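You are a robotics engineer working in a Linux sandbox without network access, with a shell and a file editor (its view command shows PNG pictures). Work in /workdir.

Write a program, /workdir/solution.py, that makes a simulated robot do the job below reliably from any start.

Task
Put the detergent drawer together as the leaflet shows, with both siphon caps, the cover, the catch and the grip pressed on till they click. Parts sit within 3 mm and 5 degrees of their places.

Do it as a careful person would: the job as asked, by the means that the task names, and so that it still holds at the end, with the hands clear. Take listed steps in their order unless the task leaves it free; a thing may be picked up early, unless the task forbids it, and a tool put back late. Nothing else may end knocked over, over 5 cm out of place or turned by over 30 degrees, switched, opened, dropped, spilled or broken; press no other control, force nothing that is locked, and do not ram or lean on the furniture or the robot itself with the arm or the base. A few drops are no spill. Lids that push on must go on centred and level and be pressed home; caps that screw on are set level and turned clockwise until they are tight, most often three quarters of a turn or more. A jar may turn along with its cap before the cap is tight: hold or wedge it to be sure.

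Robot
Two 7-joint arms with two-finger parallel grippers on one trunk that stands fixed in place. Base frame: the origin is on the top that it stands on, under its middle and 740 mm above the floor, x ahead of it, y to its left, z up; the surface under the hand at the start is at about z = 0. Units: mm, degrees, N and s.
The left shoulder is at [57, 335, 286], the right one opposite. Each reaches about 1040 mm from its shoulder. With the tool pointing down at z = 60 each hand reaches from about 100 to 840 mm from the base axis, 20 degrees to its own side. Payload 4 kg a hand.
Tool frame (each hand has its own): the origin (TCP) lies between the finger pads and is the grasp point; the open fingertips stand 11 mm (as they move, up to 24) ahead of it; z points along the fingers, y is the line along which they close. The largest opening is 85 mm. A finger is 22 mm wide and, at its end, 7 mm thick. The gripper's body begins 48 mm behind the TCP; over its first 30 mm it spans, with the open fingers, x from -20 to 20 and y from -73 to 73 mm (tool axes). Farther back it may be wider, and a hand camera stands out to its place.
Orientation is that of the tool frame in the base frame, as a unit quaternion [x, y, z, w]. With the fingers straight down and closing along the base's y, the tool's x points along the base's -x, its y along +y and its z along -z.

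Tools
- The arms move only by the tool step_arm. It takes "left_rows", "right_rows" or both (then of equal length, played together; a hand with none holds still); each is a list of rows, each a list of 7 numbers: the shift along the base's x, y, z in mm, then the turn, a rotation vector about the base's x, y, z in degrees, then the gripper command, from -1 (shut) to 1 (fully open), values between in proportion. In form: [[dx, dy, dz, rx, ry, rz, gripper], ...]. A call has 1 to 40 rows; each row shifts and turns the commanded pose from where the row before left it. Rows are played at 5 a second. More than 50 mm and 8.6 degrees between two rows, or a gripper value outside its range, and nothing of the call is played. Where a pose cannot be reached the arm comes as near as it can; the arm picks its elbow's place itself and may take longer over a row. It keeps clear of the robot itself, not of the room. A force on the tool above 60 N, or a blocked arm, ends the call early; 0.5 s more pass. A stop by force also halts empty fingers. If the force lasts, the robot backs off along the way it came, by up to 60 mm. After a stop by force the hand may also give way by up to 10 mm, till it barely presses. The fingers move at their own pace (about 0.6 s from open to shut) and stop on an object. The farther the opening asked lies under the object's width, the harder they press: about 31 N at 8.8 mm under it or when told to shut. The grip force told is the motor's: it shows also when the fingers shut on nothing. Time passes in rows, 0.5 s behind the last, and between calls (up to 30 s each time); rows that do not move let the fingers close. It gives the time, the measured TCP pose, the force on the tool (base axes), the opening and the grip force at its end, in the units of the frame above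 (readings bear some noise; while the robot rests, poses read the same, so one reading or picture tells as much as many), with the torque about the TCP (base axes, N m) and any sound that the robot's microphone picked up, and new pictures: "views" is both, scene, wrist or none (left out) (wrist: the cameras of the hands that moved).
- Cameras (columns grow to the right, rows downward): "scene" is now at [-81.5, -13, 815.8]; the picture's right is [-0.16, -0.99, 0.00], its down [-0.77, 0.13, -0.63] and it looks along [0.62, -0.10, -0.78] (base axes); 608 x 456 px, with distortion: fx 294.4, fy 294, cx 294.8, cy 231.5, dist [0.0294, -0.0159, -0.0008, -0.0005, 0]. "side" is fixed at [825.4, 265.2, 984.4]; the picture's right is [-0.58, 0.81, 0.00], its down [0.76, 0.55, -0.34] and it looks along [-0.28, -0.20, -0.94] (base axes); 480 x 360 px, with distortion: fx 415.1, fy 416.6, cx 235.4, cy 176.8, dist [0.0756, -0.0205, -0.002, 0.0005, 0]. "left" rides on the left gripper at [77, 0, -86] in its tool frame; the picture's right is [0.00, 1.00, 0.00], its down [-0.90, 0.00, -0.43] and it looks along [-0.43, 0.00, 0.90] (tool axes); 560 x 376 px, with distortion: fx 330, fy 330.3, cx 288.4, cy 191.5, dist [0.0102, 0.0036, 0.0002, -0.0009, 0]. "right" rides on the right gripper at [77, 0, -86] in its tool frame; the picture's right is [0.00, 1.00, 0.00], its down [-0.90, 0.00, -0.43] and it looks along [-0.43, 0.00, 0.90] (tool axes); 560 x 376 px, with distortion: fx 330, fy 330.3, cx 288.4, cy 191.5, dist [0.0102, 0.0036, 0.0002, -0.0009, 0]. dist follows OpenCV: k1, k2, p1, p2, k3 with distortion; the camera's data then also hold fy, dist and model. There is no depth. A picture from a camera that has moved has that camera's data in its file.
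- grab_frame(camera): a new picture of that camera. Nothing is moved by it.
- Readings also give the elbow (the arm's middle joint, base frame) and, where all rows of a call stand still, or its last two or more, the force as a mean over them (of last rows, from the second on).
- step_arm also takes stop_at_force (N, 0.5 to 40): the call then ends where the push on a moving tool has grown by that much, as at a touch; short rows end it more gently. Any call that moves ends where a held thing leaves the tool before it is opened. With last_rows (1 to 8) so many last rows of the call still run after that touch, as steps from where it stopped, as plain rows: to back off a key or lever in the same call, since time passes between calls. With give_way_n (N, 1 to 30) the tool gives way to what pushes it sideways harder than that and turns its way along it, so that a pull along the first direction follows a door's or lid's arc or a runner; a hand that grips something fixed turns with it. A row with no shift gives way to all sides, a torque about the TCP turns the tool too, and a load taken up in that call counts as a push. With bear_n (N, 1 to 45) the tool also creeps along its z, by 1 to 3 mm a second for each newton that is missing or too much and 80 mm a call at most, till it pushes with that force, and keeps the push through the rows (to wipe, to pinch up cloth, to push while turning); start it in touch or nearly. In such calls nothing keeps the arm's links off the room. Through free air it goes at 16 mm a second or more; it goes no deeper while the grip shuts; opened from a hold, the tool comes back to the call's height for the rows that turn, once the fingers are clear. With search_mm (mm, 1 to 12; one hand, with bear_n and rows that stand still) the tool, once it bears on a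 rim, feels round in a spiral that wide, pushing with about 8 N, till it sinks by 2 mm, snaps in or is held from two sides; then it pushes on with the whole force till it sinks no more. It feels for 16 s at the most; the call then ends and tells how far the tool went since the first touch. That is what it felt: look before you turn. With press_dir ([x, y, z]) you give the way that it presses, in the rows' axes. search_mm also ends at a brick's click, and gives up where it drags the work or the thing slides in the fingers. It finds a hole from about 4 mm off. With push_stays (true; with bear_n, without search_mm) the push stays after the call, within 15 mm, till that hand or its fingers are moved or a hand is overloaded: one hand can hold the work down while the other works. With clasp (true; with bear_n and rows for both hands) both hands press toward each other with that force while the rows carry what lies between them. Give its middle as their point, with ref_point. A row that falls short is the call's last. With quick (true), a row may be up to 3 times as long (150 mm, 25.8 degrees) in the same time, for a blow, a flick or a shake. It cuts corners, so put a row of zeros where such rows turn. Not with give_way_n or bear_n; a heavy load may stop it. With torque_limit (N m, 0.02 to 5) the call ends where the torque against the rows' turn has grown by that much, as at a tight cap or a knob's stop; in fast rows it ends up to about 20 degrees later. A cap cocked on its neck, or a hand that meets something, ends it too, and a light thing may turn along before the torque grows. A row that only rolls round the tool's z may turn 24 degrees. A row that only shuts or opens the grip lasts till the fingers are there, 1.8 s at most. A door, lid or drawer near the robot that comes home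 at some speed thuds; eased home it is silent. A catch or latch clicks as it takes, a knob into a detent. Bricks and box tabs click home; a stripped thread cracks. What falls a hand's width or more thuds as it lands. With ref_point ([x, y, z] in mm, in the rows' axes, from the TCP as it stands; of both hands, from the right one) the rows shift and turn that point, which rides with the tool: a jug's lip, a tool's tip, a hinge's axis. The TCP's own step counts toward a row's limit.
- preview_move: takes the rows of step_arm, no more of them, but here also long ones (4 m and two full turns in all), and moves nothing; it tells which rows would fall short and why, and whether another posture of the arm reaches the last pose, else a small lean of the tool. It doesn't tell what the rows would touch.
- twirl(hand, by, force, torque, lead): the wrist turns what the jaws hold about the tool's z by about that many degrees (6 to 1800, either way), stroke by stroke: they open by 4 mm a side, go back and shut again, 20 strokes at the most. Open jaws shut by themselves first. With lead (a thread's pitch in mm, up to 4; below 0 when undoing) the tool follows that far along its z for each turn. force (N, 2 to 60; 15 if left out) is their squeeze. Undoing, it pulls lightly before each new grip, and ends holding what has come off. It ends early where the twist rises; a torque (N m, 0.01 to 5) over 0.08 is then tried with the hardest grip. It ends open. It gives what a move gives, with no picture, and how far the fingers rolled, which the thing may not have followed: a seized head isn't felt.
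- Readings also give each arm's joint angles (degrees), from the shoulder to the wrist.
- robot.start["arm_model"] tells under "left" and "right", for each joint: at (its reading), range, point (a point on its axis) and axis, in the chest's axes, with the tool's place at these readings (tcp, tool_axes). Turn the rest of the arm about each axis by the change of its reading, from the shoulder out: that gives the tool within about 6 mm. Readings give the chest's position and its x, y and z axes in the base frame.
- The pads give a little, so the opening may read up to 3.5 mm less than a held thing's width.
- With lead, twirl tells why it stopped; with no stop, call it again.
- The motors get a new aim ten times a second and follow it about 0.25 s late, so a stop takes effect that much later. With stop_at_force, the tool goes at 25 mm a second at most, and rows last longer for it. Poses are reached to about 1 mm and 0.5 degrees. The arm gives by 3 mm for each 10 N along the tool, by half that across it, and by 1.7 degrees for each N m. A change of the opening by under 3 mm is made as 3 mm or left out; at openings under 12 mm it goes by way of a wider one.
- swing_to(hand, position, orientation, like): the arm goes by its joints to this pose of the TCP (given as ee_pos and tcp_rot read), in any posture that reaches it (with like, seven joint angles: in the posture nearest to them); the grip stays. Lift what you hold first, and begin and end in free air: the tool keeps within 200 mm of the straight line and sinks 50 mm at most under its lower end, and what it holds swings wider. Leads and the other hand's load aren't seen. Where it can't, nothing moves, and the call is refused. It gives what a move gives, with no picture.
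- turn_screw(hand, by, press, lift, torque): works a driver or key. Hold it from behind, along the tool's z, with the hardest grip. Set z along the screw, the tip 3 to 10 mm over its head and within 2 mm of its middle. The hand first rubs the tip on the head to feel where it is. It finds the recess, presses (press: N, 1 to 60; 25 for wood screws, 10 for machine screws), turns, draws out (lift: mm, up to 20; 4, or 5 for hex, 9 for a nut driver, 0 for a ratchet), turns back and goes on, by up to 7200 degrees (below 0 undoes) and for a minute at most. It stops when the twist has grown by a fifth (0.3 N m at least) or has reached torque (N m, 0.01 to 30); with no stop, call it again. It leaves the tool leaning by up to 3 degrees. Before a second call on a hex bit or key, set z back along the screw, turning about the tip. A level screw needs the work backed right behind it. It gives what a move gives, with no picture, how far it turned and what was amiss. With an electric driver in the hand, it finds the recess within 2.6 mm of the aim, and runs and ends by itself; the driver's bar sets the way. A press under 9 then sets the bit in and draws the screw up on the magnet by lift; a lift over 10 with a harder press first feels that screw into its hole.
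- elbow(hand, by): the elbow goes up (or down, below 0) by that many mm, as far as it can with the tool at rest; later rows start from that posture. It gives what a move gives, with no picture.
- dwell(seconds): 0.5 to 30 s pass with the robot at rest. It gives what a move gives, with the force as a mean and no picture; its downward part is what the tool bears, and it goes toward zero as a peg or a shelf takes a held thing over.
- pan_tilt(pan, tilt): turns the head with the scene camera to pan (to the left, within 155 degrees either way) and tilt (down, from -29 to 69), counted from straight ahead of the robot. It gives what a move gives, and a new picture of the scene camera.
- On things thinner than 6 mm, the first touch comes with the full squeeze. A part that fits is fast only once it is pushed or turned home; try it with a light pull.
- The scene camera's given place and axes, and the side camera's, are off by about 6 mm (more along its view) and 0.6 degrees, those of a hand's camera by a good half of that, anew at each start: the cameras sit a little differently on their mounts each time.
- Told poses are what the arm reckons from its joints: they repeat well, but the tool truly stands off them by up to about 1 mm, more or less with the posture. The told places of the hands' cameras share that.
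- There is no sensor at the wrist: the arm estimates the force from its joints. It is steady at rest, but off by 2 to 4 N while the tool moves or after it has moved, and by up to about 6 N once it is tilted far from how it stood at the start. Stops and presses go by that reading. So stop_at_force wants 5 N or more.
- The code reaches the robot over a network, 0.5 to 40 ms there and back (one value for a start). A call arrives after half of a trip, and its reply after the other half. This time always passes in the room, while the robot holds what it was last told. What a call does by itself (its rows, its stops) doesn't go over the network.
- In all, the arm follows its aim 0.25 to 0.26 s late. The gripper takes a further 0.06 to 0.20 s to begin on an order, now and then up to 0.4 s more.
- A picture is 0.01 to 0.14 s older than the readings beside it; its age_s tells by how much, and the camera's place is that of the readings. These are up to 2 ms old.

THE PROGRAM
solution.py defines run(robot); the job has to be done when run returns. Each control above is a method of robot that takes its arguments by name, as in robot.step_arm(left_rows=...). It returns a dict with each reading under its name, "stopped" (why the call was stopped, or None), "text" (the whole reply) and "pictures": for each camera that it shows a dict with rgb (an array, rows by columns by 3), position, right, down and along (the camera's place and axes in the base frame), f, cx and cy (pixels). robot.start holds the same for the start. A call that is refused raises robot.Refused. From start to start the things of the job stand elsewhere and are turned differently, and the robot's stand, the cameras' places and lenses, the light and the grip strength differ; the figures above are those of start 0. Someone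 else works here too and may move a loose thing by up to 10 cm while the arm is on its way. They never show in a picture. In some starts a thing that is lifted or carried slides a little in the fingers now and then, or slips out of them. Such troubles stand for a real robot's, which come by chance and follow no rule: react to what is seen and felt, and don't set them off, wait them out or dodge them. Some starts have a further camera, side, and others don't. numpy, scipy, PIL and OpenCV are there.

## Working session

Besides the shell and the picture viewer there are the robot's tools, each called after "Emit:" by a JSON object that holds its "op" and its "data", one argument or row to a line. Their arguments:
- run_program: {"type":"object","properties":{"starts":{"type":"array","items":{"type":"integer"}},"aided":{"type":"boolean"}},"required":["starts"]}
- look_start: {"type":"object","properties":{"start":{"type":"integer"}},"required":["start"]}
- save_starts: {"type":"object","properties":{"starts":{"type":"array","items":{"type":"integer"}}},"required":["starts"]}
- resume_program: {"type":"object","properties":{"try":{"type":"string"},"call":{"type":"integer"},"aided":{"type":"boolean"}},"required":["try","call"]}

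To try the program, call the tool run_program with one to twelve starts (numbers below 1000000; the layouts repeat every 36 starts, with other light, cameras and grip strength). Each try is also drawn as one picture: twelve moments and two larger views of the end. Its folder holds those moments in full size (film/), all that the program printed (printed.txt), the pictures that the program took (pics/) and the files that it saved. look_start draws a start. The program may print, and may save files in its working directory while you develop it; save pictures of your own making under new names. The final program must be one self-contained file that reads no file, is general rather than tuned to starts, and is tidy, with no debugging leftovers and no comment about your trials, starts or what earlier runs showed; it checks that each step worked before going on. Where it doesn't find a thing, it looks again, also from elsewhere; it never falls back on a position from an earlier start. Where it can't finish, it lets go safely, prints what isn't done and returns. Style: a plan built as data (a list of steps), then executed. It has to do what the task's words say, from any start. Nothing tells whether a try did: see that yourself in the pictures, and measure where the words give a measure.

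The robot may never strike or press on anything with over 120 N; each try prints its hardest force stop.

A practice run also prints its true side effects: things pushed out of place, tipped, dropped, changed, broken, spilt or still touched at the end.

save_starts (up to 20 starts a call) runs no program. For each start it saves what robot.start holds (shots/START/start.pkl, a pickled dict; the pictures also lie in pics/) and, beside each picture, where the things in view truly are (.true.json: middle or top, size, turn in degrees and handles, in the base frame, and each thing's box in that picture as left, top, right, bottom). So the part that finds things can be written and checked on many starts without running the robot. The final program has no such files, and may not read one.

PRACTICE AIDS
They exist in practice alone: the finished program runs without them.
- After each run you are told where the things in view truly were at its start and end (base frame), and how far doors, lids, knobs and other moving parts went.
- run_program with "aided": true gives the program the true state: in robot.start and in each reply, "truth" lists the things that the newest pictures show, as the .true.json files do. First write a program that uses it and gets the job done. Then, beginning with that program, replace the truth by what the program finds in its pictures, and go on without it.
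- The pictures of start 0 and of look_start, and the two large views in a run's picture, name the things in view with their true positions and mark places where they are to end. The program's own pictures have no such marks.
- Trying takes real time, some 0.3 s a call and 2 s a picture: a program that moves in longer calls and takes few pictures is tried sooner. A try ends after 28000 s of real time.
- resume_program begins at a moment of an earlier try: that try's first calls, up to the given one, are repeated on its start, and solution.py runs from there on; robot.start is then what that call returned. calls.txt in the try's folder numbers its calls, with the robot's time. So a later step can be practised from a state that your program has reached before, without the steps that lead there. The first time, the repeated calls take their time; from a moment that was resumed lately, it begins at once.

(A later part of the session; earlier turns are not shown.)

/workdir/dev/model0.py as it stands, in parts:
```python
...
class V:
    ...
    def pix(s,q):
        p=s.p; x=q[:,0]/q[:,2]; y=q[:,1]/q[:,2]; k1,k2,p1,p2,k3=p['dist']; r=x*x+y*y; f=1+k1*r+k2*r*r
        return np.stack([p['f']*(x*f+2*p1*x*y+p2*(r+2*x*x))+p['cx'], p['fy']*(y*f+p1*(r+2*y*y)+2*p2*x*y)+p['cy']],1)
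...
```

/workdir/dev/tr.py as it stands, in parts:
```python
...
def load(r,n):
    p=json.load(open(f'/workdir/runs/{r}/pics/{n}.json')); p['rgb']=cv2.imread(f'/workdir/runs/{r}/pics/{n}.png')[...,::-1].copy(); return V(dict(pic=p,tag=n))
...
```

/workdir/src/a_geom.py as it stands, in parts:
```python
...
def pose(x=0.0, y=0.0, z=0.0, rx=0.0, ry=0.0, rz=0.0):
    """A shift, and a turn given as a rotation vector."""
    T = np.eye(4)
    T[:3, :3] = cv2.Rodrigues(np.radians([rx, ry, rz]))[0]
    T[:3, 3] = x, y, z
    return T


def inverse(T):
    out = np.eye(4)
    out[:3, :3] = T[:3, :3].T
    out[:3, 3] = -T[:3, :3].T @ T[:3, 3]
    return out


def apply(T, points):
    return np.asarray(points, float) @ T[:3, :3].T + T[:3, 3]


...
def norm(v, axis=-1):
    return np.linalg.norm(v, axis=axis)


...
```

View /workdir/pics/a.png

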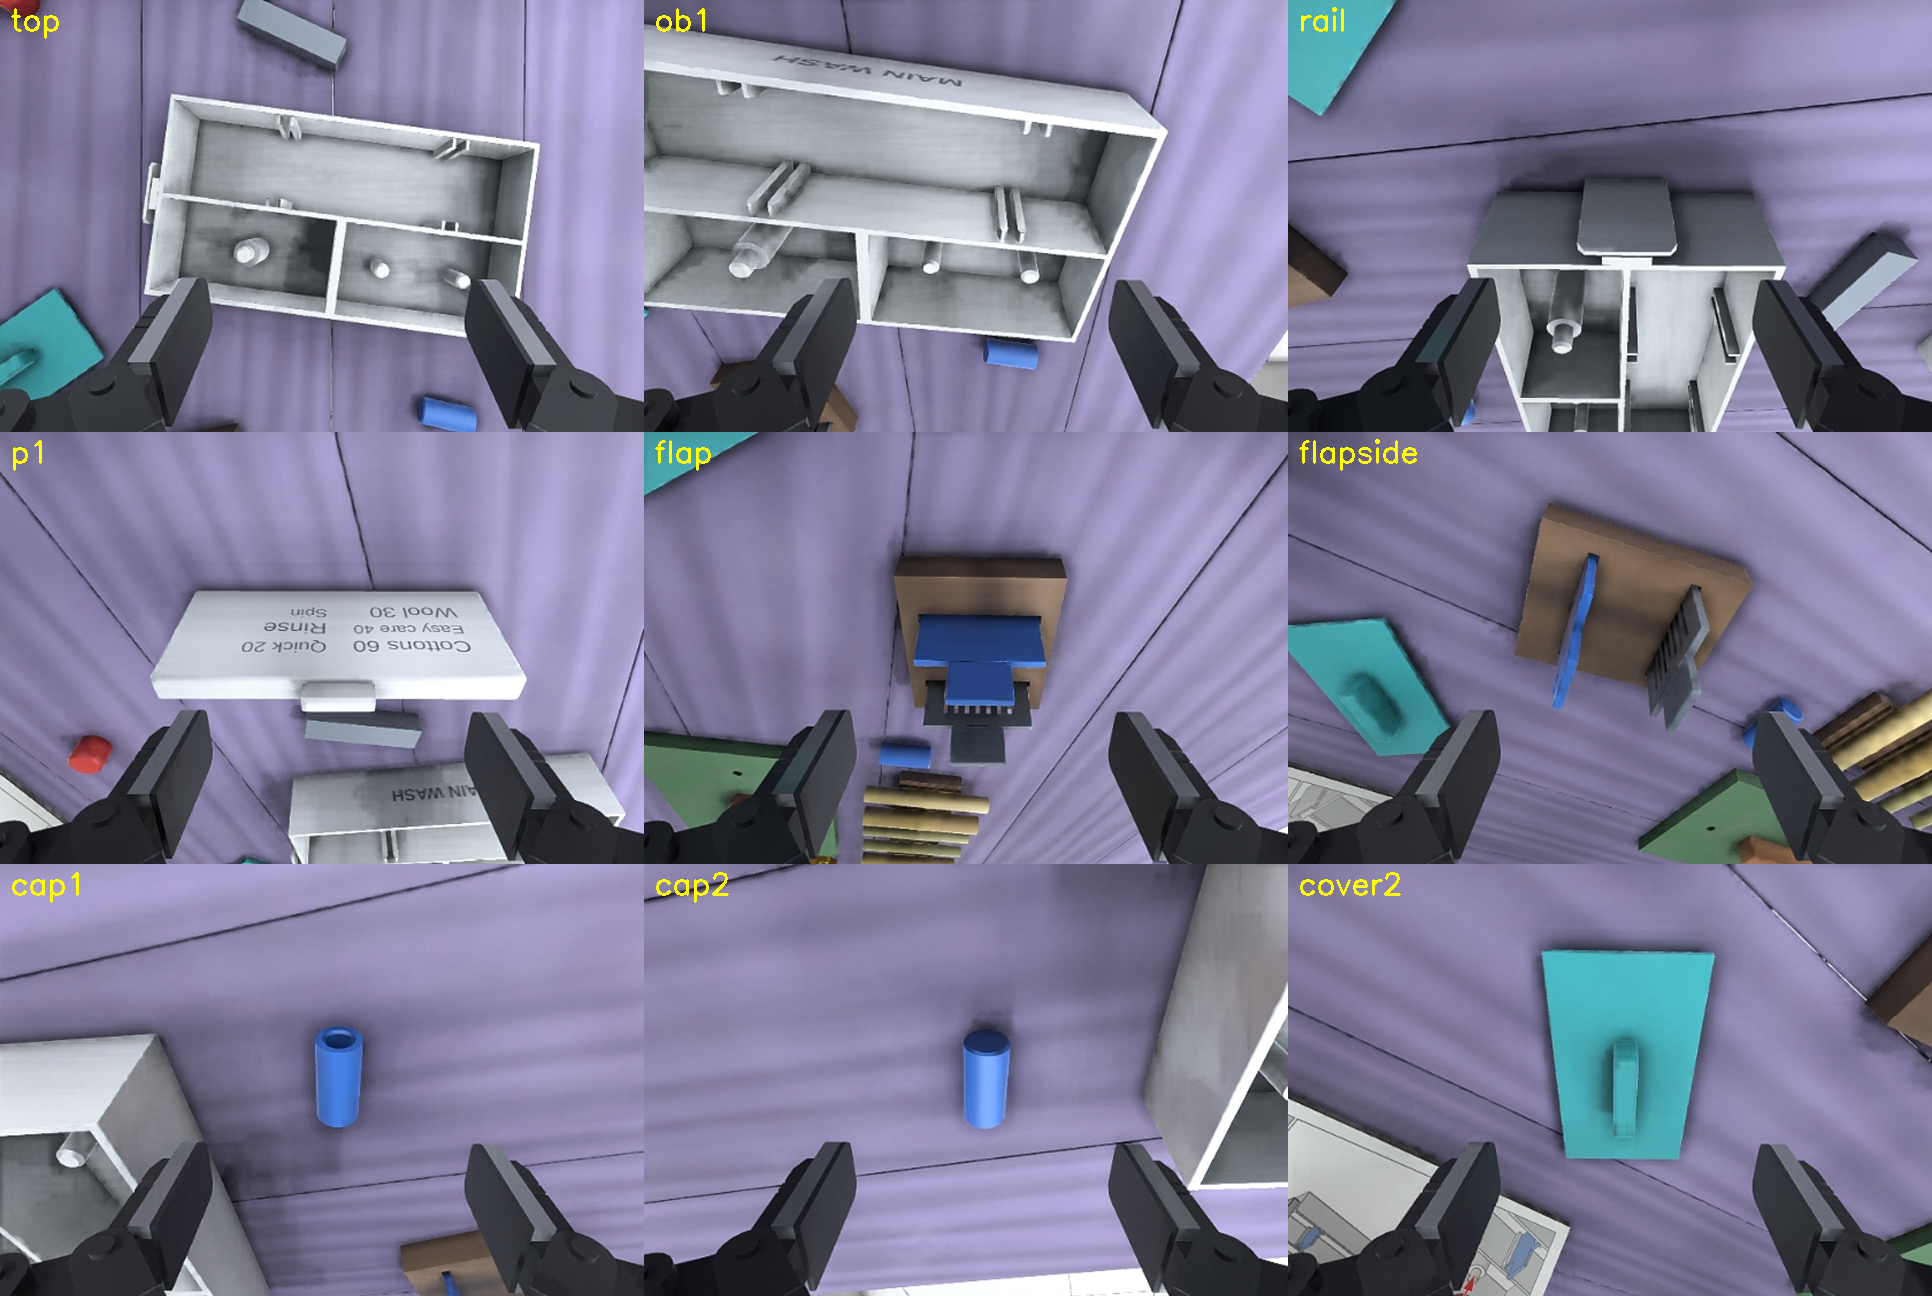

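View /workdir/pics/b.png

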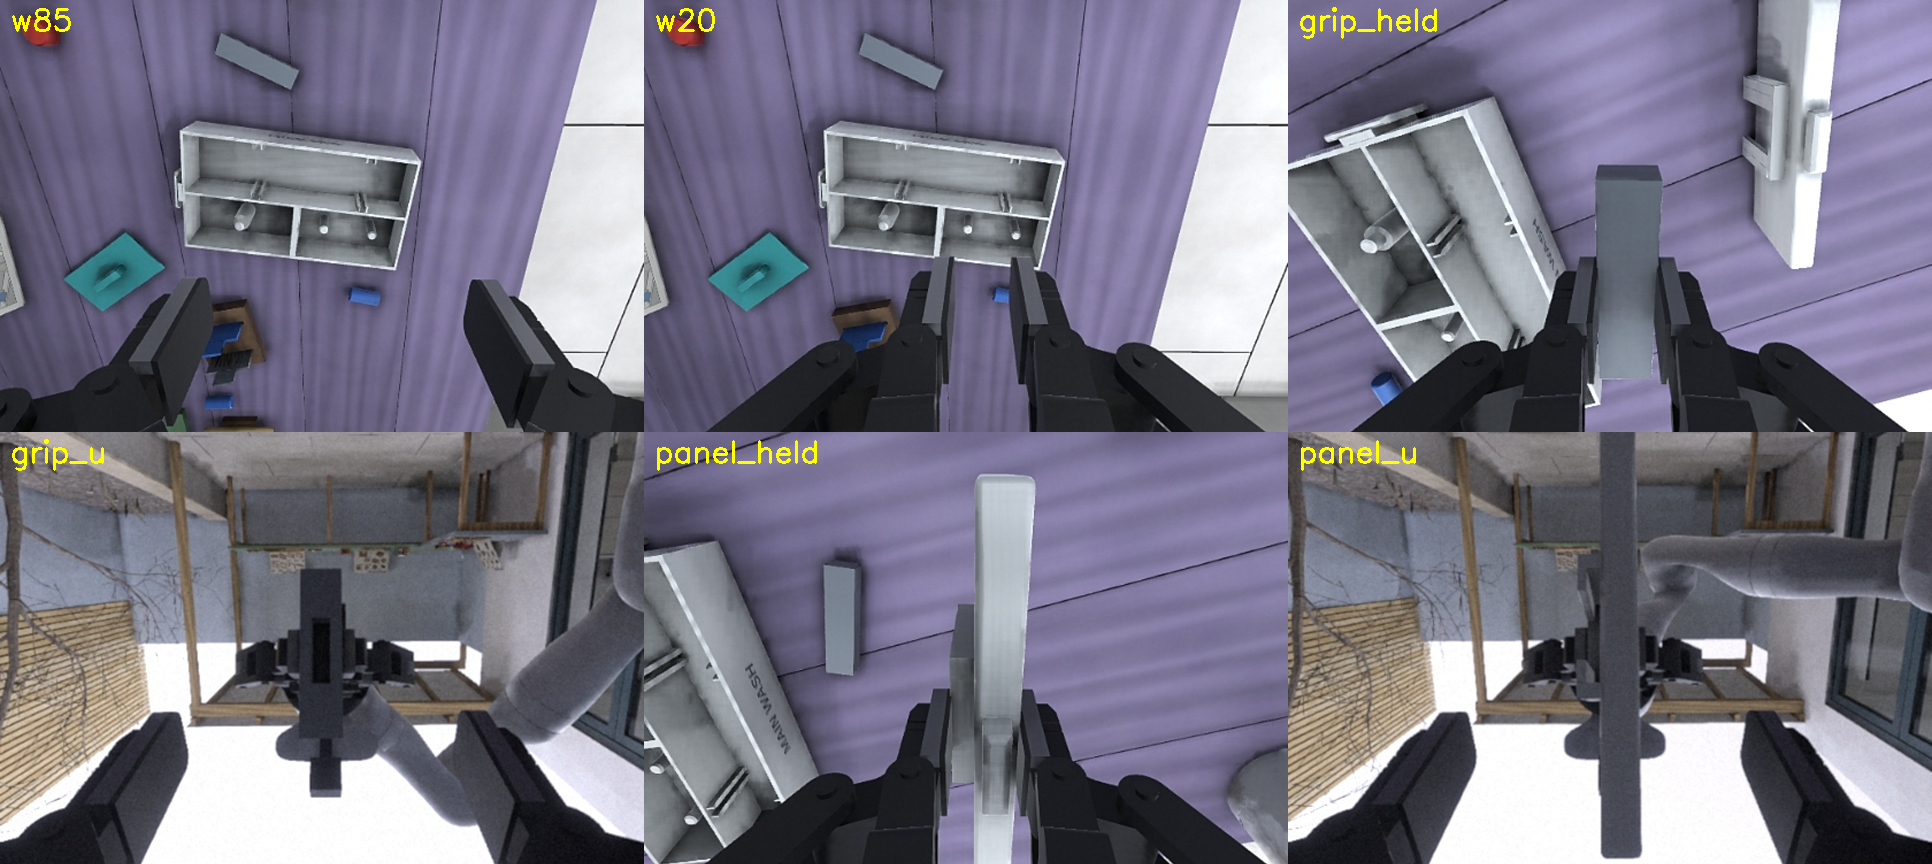

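```bash
cd /workdir; cat > dev/col.py <<'E'
exec(open('/workdir/dev/model0.py').read())
import json
def chroma(rgb):
    l=np.log(cv2.GaussianBlur(rgb.astype('f4'),(0,0),1.0)+8); return np.dstack([l[...,0]-l[...,1],l[...,2]-l[...,1],l.mean(-1)])
def mode(c):
    h,xe,ye=np.histogram2d(c[...,0].ravel(),c[...,1].ravel(),[np.arange(-.5,.8,.01)]*2); h=ndimage.gaussian_filter(h,2); i,j=np.unravel_index(h.argmax(),h.shape); return np.array([xe[i],ye[j]])+.005
S=pickle.load(open('/workdir/runs/005_start0/shots.pkl','rb'))
for s in S[::3]:
    c=chroma(s['pic']['rgb']); m=mode(c); near=norm(c[...,:2]-m)<.06; print(s['tag'],m,np.exp(np.median(c[near][:,2]))-8,near.mean())
out={}
loc={'release catch':(0,0,10),'softener cover':(40,0,-5.5),'siphon cap':(0,0,9),'drawer grip':(0,0,8),'detergent drawer body':(-10,-30,-23),'drawer front panel':(4,45,30),'liquid flap':(0,0,0),'powder comb':(0,0,20),'slotted drying stand':(0,0,9)}
for s in [i for i in range(40) if i!=26]:
    D=pickle.load(open(f'/workdir/shots/{s}/start.pkl','rb'))
    for h in ('left','right','scene'):
        v=V(dict(pic=D['pictures'][h],tag='')); c=chroma(v.rgb)
        g=np.stack(np.meshgrid(np.arange(150,800,10),np.arange(-150,350,10),[0]),-1).reshape(-1,3); q=apply(inverse(v.T),g); uv=v.pix(q).round().astype(int); H,W=c.shape[:2]
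        ok=(uv[:,0]>0)&(uv[:,0]<W)&(uv[:,1]>0)&(uv[:,1]<H); cc=c[uv[ok,1],uv[ok,0]]; m=mode(cc[cc[:,1]>0.12][None]); near=norm(cc[:,:2]-m)<.1; lt=np.median(cc[near,2])
        out.setdefault((h=='scene','table'),[]).append(np.r_[m,lt]); out.setdefault((h=='scene','table sd'),[]).append(cc[near].std(0))
        for t in json.load(open(f'/workdir/shots/{s}/pics/000_{h}.true.json'))['things']:
            if t['name'] in loc and 'box' in t:
                p=apply(pose(*t['centre'],rz=t['yaw']),[loc[t['name']]]); u,w=v.pix(apply(inverse(v.T),p))[0].round().astype(int)
                if 3<u<W-3 and 3<w<(H-3 if h=='scene' else 230): out.setdefault((h=='scene',t['name']),[]).append(c[w,u]-np.r_[m,lt])
for k,a in sorted(out.items()):
    a=np.array(a); print(k,len(a),'p10',np.percentile(a,10,0),'med',np.median(a,0),'p90',np.percentile(a,90,0))
E
python dev/col.py
```

```text
top-70 [-0.03  0.04] 123.41501 0.5397368920972644
top [0.06 0.25] 142.49033 0.5719414893617021
ob3 [0.06 0.25] 144.87946 0.45384688449848026
railtop [0.07 0.26] 137.4796 0.5564779635258359
ptop [0.06 0.25] 139.95868 0.8108092705167174
p3 [0.06 0.25] 158.66542 0.7495393237082066
cap1 [0.06 0.25] 151.01065 0.7093797492401216
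catch [0.07 0.26] 141.81339 0.7729198328267477
(False, 'detergent drawer body') 48 p10 [-0.11 -0.24  0.19] med [-0.1  -0.23  0.3 ] p90 [-0.09 -0.22  0.48]
(False, 'drawer front panel') 11 p10 [-0.11 -0.24  0.58] med [-0.1  -0.22  0.62] p90 [-0.07 -0.2   0.66]
(False, 'drawer grip') 30 p10 [-0.14 -0.17 -0.06] med [-0.14 -0.16  0.06] p90 [-0.13 -0.15  0.19]
(False, 'liquid flap') 9 p10 [-0.5   0.08 -0.56] med [-0.44  0.29 -0.35] p90 [-0.17  0.33 -0.19]
(False, 'powder comb') 6 p10 [-0.13 -0.16 -0.24] med [-0.12 -0.14 -0.03] p90 [-0.11 -0.13  0.05]
(False, 'release catch') 23 p10 [ 0.65 -0.31 -0.37] med [ 0.88 -0.29 -0.24] p90 [ 0.96 -0.25 -0.  ]
(False, 'siphon cap') 46 p10 [-0.59  0.2  -0.21] med [-0.49  0.27 -0.1 ] p90 [-0.39  0.3   0.01]
(False, 'slotted drying stand') 9 p10 [-0.33 -0.37 -0.59] med [ 0.08 -0.36 -0.56] p90 [ 0.09  0.18 -0.24]
(False, 'softener cover') 46 p10 [-0.91 -0.22 -0.08] med [-0.84 -0.21  0.02] p90 [-0.73 -0.2   0.13]
(False, 'table') 78 p10 [0.04 0.18 4.67] med [0.1  0.23 4.79] p90 [0.14 0.29 4.97]
(False, 'table sd') 78 p10 [0.01 0.01 0.13] med [0.01 0.01 0.17] p90 [0.01 0.02 0.21]
(True, 'detergent drawer body') 39 p10 [-0.1  -0.24 -0.1 ] med [-0.1  -0.23  0.27] p90 [-0.09 -0.22  0.37]
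(True, 'drawer front panel') 39 p10 [-0.1  -0.23 -0.01] med [-0.09 -0.2   0.47] p90 [-0.02 -0.05  0.65]
(True, 'drawer grip') 39 p10 [-0.14 -0.16 -0.25] med [-0.13 -0.15 -0.03] p90 [-0.05 -0.04  0.07]
(True, 'liquid flap') 39 p10 [-0.6   0.19 -0.87] med [-0.52  0.3  -0.66] p90 [-0.33  0.34 -0.48]
(True, 'powder comb') 39 p10 [-0.12 -0.16 -0.83] med [-0.09 -0.11 -0.52] p90 [-0.05 -0.06 -0.1 ]
(True, 'release catch') 38 p10 [ 0.17 -0.26 -0.38] med [ 0.66 -0.16 -0.24] p90 [ 0.9  -0.01 -0.07]
(True, 'siphon cap') 76 p10 [-0.47  0.03 -0.4 ] med [-0.31  0.2  -0.15] p90 [-0.03  0.27  0.02]
(True, 'slotted drying stand') 27 p10 [-0.58  0.22 -0.8 ] med [-0.51  0.3  -0.61] p90 [-0.37  0.33 -0.43]
(True, 'softener cover') 39 p10 [-0.93 -0.22 -0.17] med [-0.88 -0.21 -0.06] p90 [-0.68 -0.18  0.09]
(True, 'table') 39 p10 [0.04 0.2  4.57] med [0.09 0.23 4.73] p90 [0.14 0.29 4.84]
(True, 'table sd') 39 p10 [0.01 0.01 0.13] med [0.01 0.02 0.15] p90 [0.01 0.02 0.17]
```

```bash
cd /workdir; python - <<'E'
import pickle,numpy as np,cv2
ims=[]
for s in (2,5,9,12,17,20,24,29,33):
    d=pickle.load(open(f'shots/{s}/start.pkl','rb')); ims.append(d['pictures']['left']['rgb'][...,::-1])
cv2.imwrite('pics/a.png',np.vstack([np.hstack(ims[i:i+3]) for i in (0,3,6)]))
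print(d['arm_model']['left']['range'], d.keys())
print({k:v for k,v in d['pictures']['left'].items() if k!='rgb'})
E
```

```text
[[-175.0, 175.0], [-126.0, 126.0], [-175.0, 175.0], [2.0, 145.0], [-175.0, 175.0], [-117.0, 117.0], [-175.0, 175.0]] dict_keys(['stopped', 'text', 'clock', 'left_ee_pos', 'left_tcp_rot', 'left_ft_force', 'left_wrist_torque', 'left_grip_width', 'left_grasp_force', 'left_joint angles', 'left_elbow', 'right_ee_pos', 'right_tcp_rot', 'right_ft_force', 'right_wrist_torque', 'right_grip_width', 'right_grasp_force', 'right_joint angles', 'right_elbow', 'chest position', 'chest axes', 'head pan, tilt', 'pictures', 'arm_model'])
{'position': array([413.7, 230.9, 407.5]), 'right': array([-0.e+00,  1.e+00, -4.e-04]), 'down': array([9.023e-01, 2.000e-04, 4.313e-01]), 'along': array([ 4.313e-01, -4.000e-04, -9.023e-01]), 'f': 330.0, 'cx': 288.4, 'cy': 191.5, 'fy': 330.3, 'dist': array([ 0.0102,  0.0036,  0.0002, -0.0009,  0.    ]), 'model': 'radial', 'age_s': 0.021}
```

View /workdir/pics/a.png

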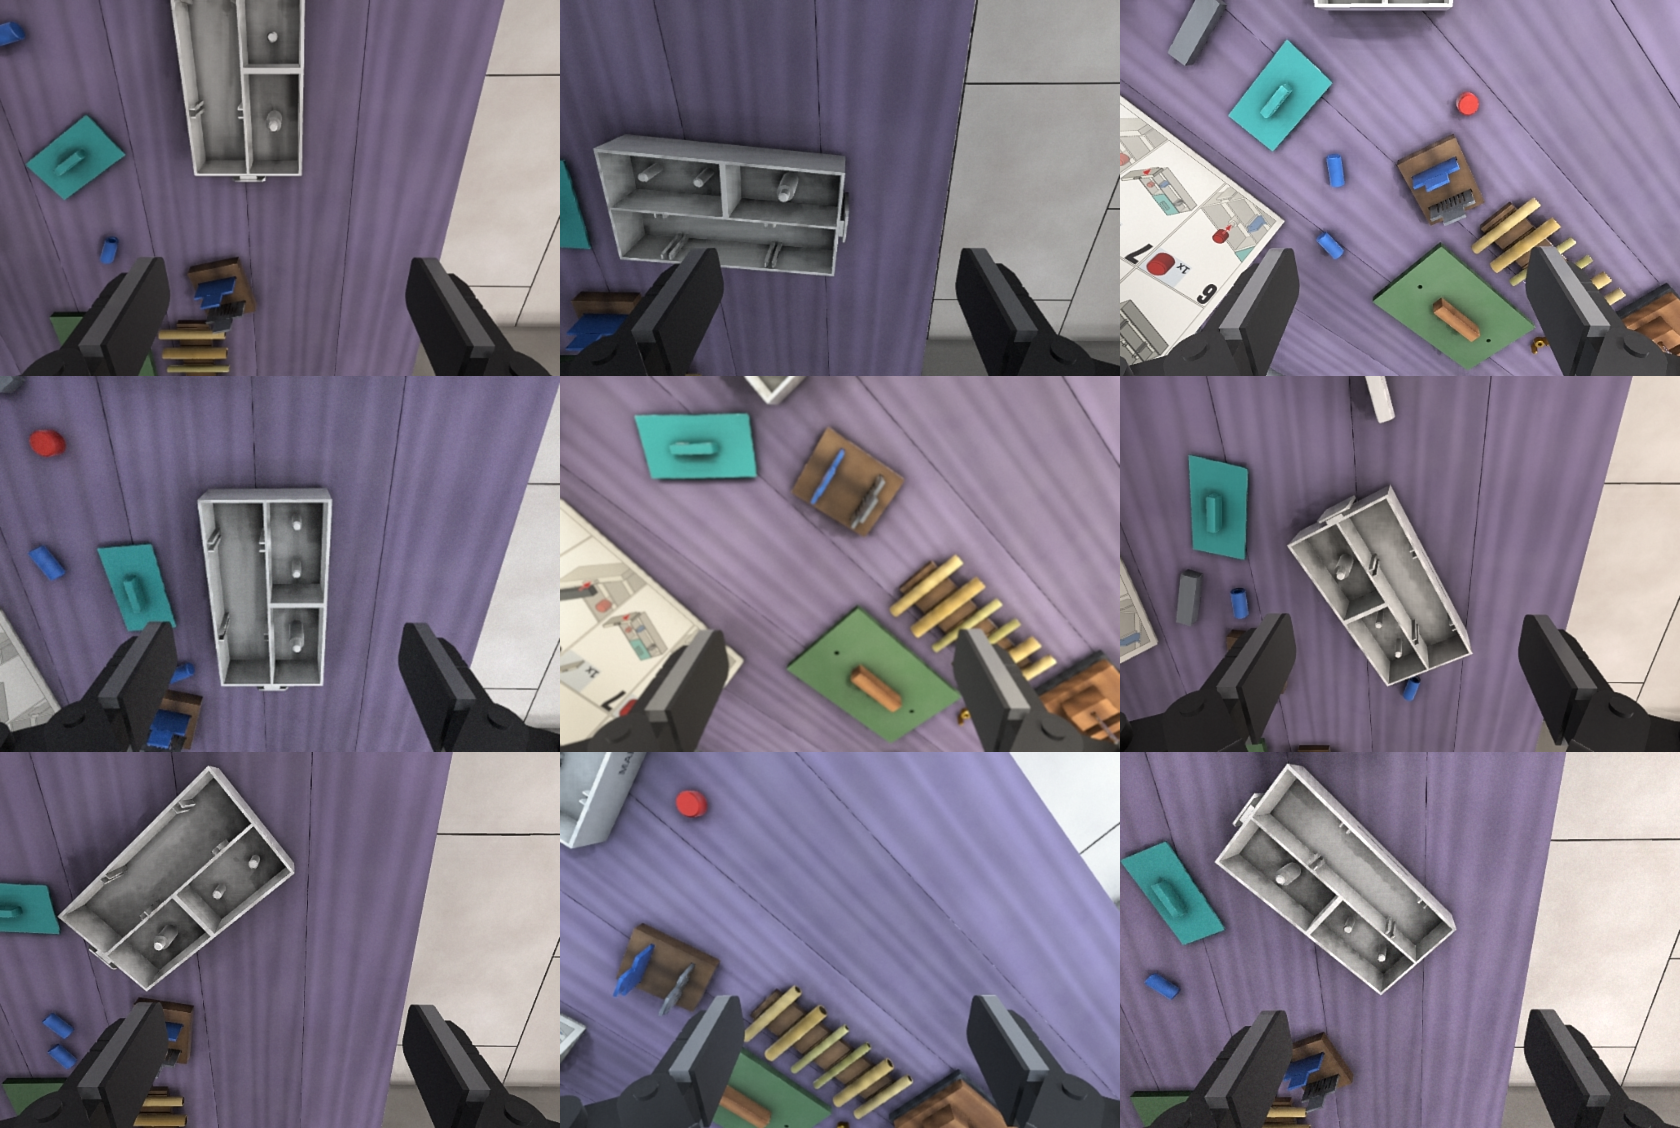

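```bash
cd /workdir; python dev/ba4.py 2>&1 | grep -v '^[23] med' | head -30; python - <<'E'
import pickle,cv2,numpy as np
S=pickle.load(open('/workdir/runs/005_start0/shots.pkl','rb'))
d={s['tag']:s['pic']['rgb'] for s in S}
def ch(rgb,u,v):
    l=np.log(cv2.GaussianBlur(rgb.astype('f4'),(0,0),1.0)+8)[v,u]; return np.round([l[0]-l[1]-.06,l[2]-l[1]-.25,l.mean()],2)
print([ch(d['flap'],*p) for p in ((290,140),(290,118),(230,200))],[ch(d['flapside'],*p) for p in ((300,120),(230,110))])
E
```

```text
w10 3 med 0.212 186
{'tip': 27.33, 'i': 0.12, 'o': 6.65, 'len': 39.68, 'c': 5.94}
w20 3 med 0.17 183
{'tip': 25.37, 'i': 0.0, 'o': 6.61, 'len': 37.68, 'c': 4.08}
w30 3 med 0.15 184
{'tip': 25.58, 'i': 0.06, 'o': 6.65, 'len': 37.94, 'c': 3.94}
w45 3 med 0.162 182
{'tip': 25.43, 'i': 0.04, 'o': 6.64, 'len': 37.76, 'c': 3.71}
w60 3 med 0.155 185
{'tip': 25.31, 'i': -0.05, 'o': 6.58, 'len': 37.44, 'c': 3.74}
w85 3 med 0.138 178
{'tip': 25.62, 'i': 0.02, 'o': 6.62, 'len': 37.65, 'c': 3.67}
[[ 77.69  -2.47 -90.38   0.1    0.03  -0.3    0.12]
 [ 74.65   3.02 -85.03  -0.09   0.31   0.15   0.13]
 [ 73.07   0.6  -80.87   0.3    0.27  -0.08   0.08]
 [ 78.07  -0.77 -87.09   0.16  -0.01  -0.06   0.12]
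 [ 77.31   0.79 -80.77  -0.02  -0.22   0.     0.14]
 [ 75.44  -1.22 -87.54   0.2   -0.23   0.29   0.16]
 [ 80.58  -1.31 -91.82   0.08   0.19   0.16   0.1 ]
 [ 73.03   1.64 -82.21  -0.28  -0.03   0.08   0.16]
 [ 76.99   2.11 -94.23  -0.08  -0.34   0.1    0.18]
 [ 79.72  -1.99 -89.75  -0.25  -0.07   0.12   0.13]]
mean [ 76.17   0.05 -85.21   0.01   0.03   0.1    0.13] sd [2.45 1.94 3.65 0.17 0.22 0.24 0.03] max [ 81.63   4.06 -76.99   0.44   0.67   0.74   0.23] [ 70.23  -5.01 -94.23  -0.48  -0.47  -0.49   0.08]
[array([ 0.1 , -0.35,  4.45], dtype=float32), array([ 0.1 , -0.27,  3.85], dtype=float32), array([ 0.08, -0.31,  4.49], dtype=float32)] [array([ 0.13, -0.43,  4.74], dtype=float32), array([ 0.12, -0.42,  4.72], dtype=float32)]
```

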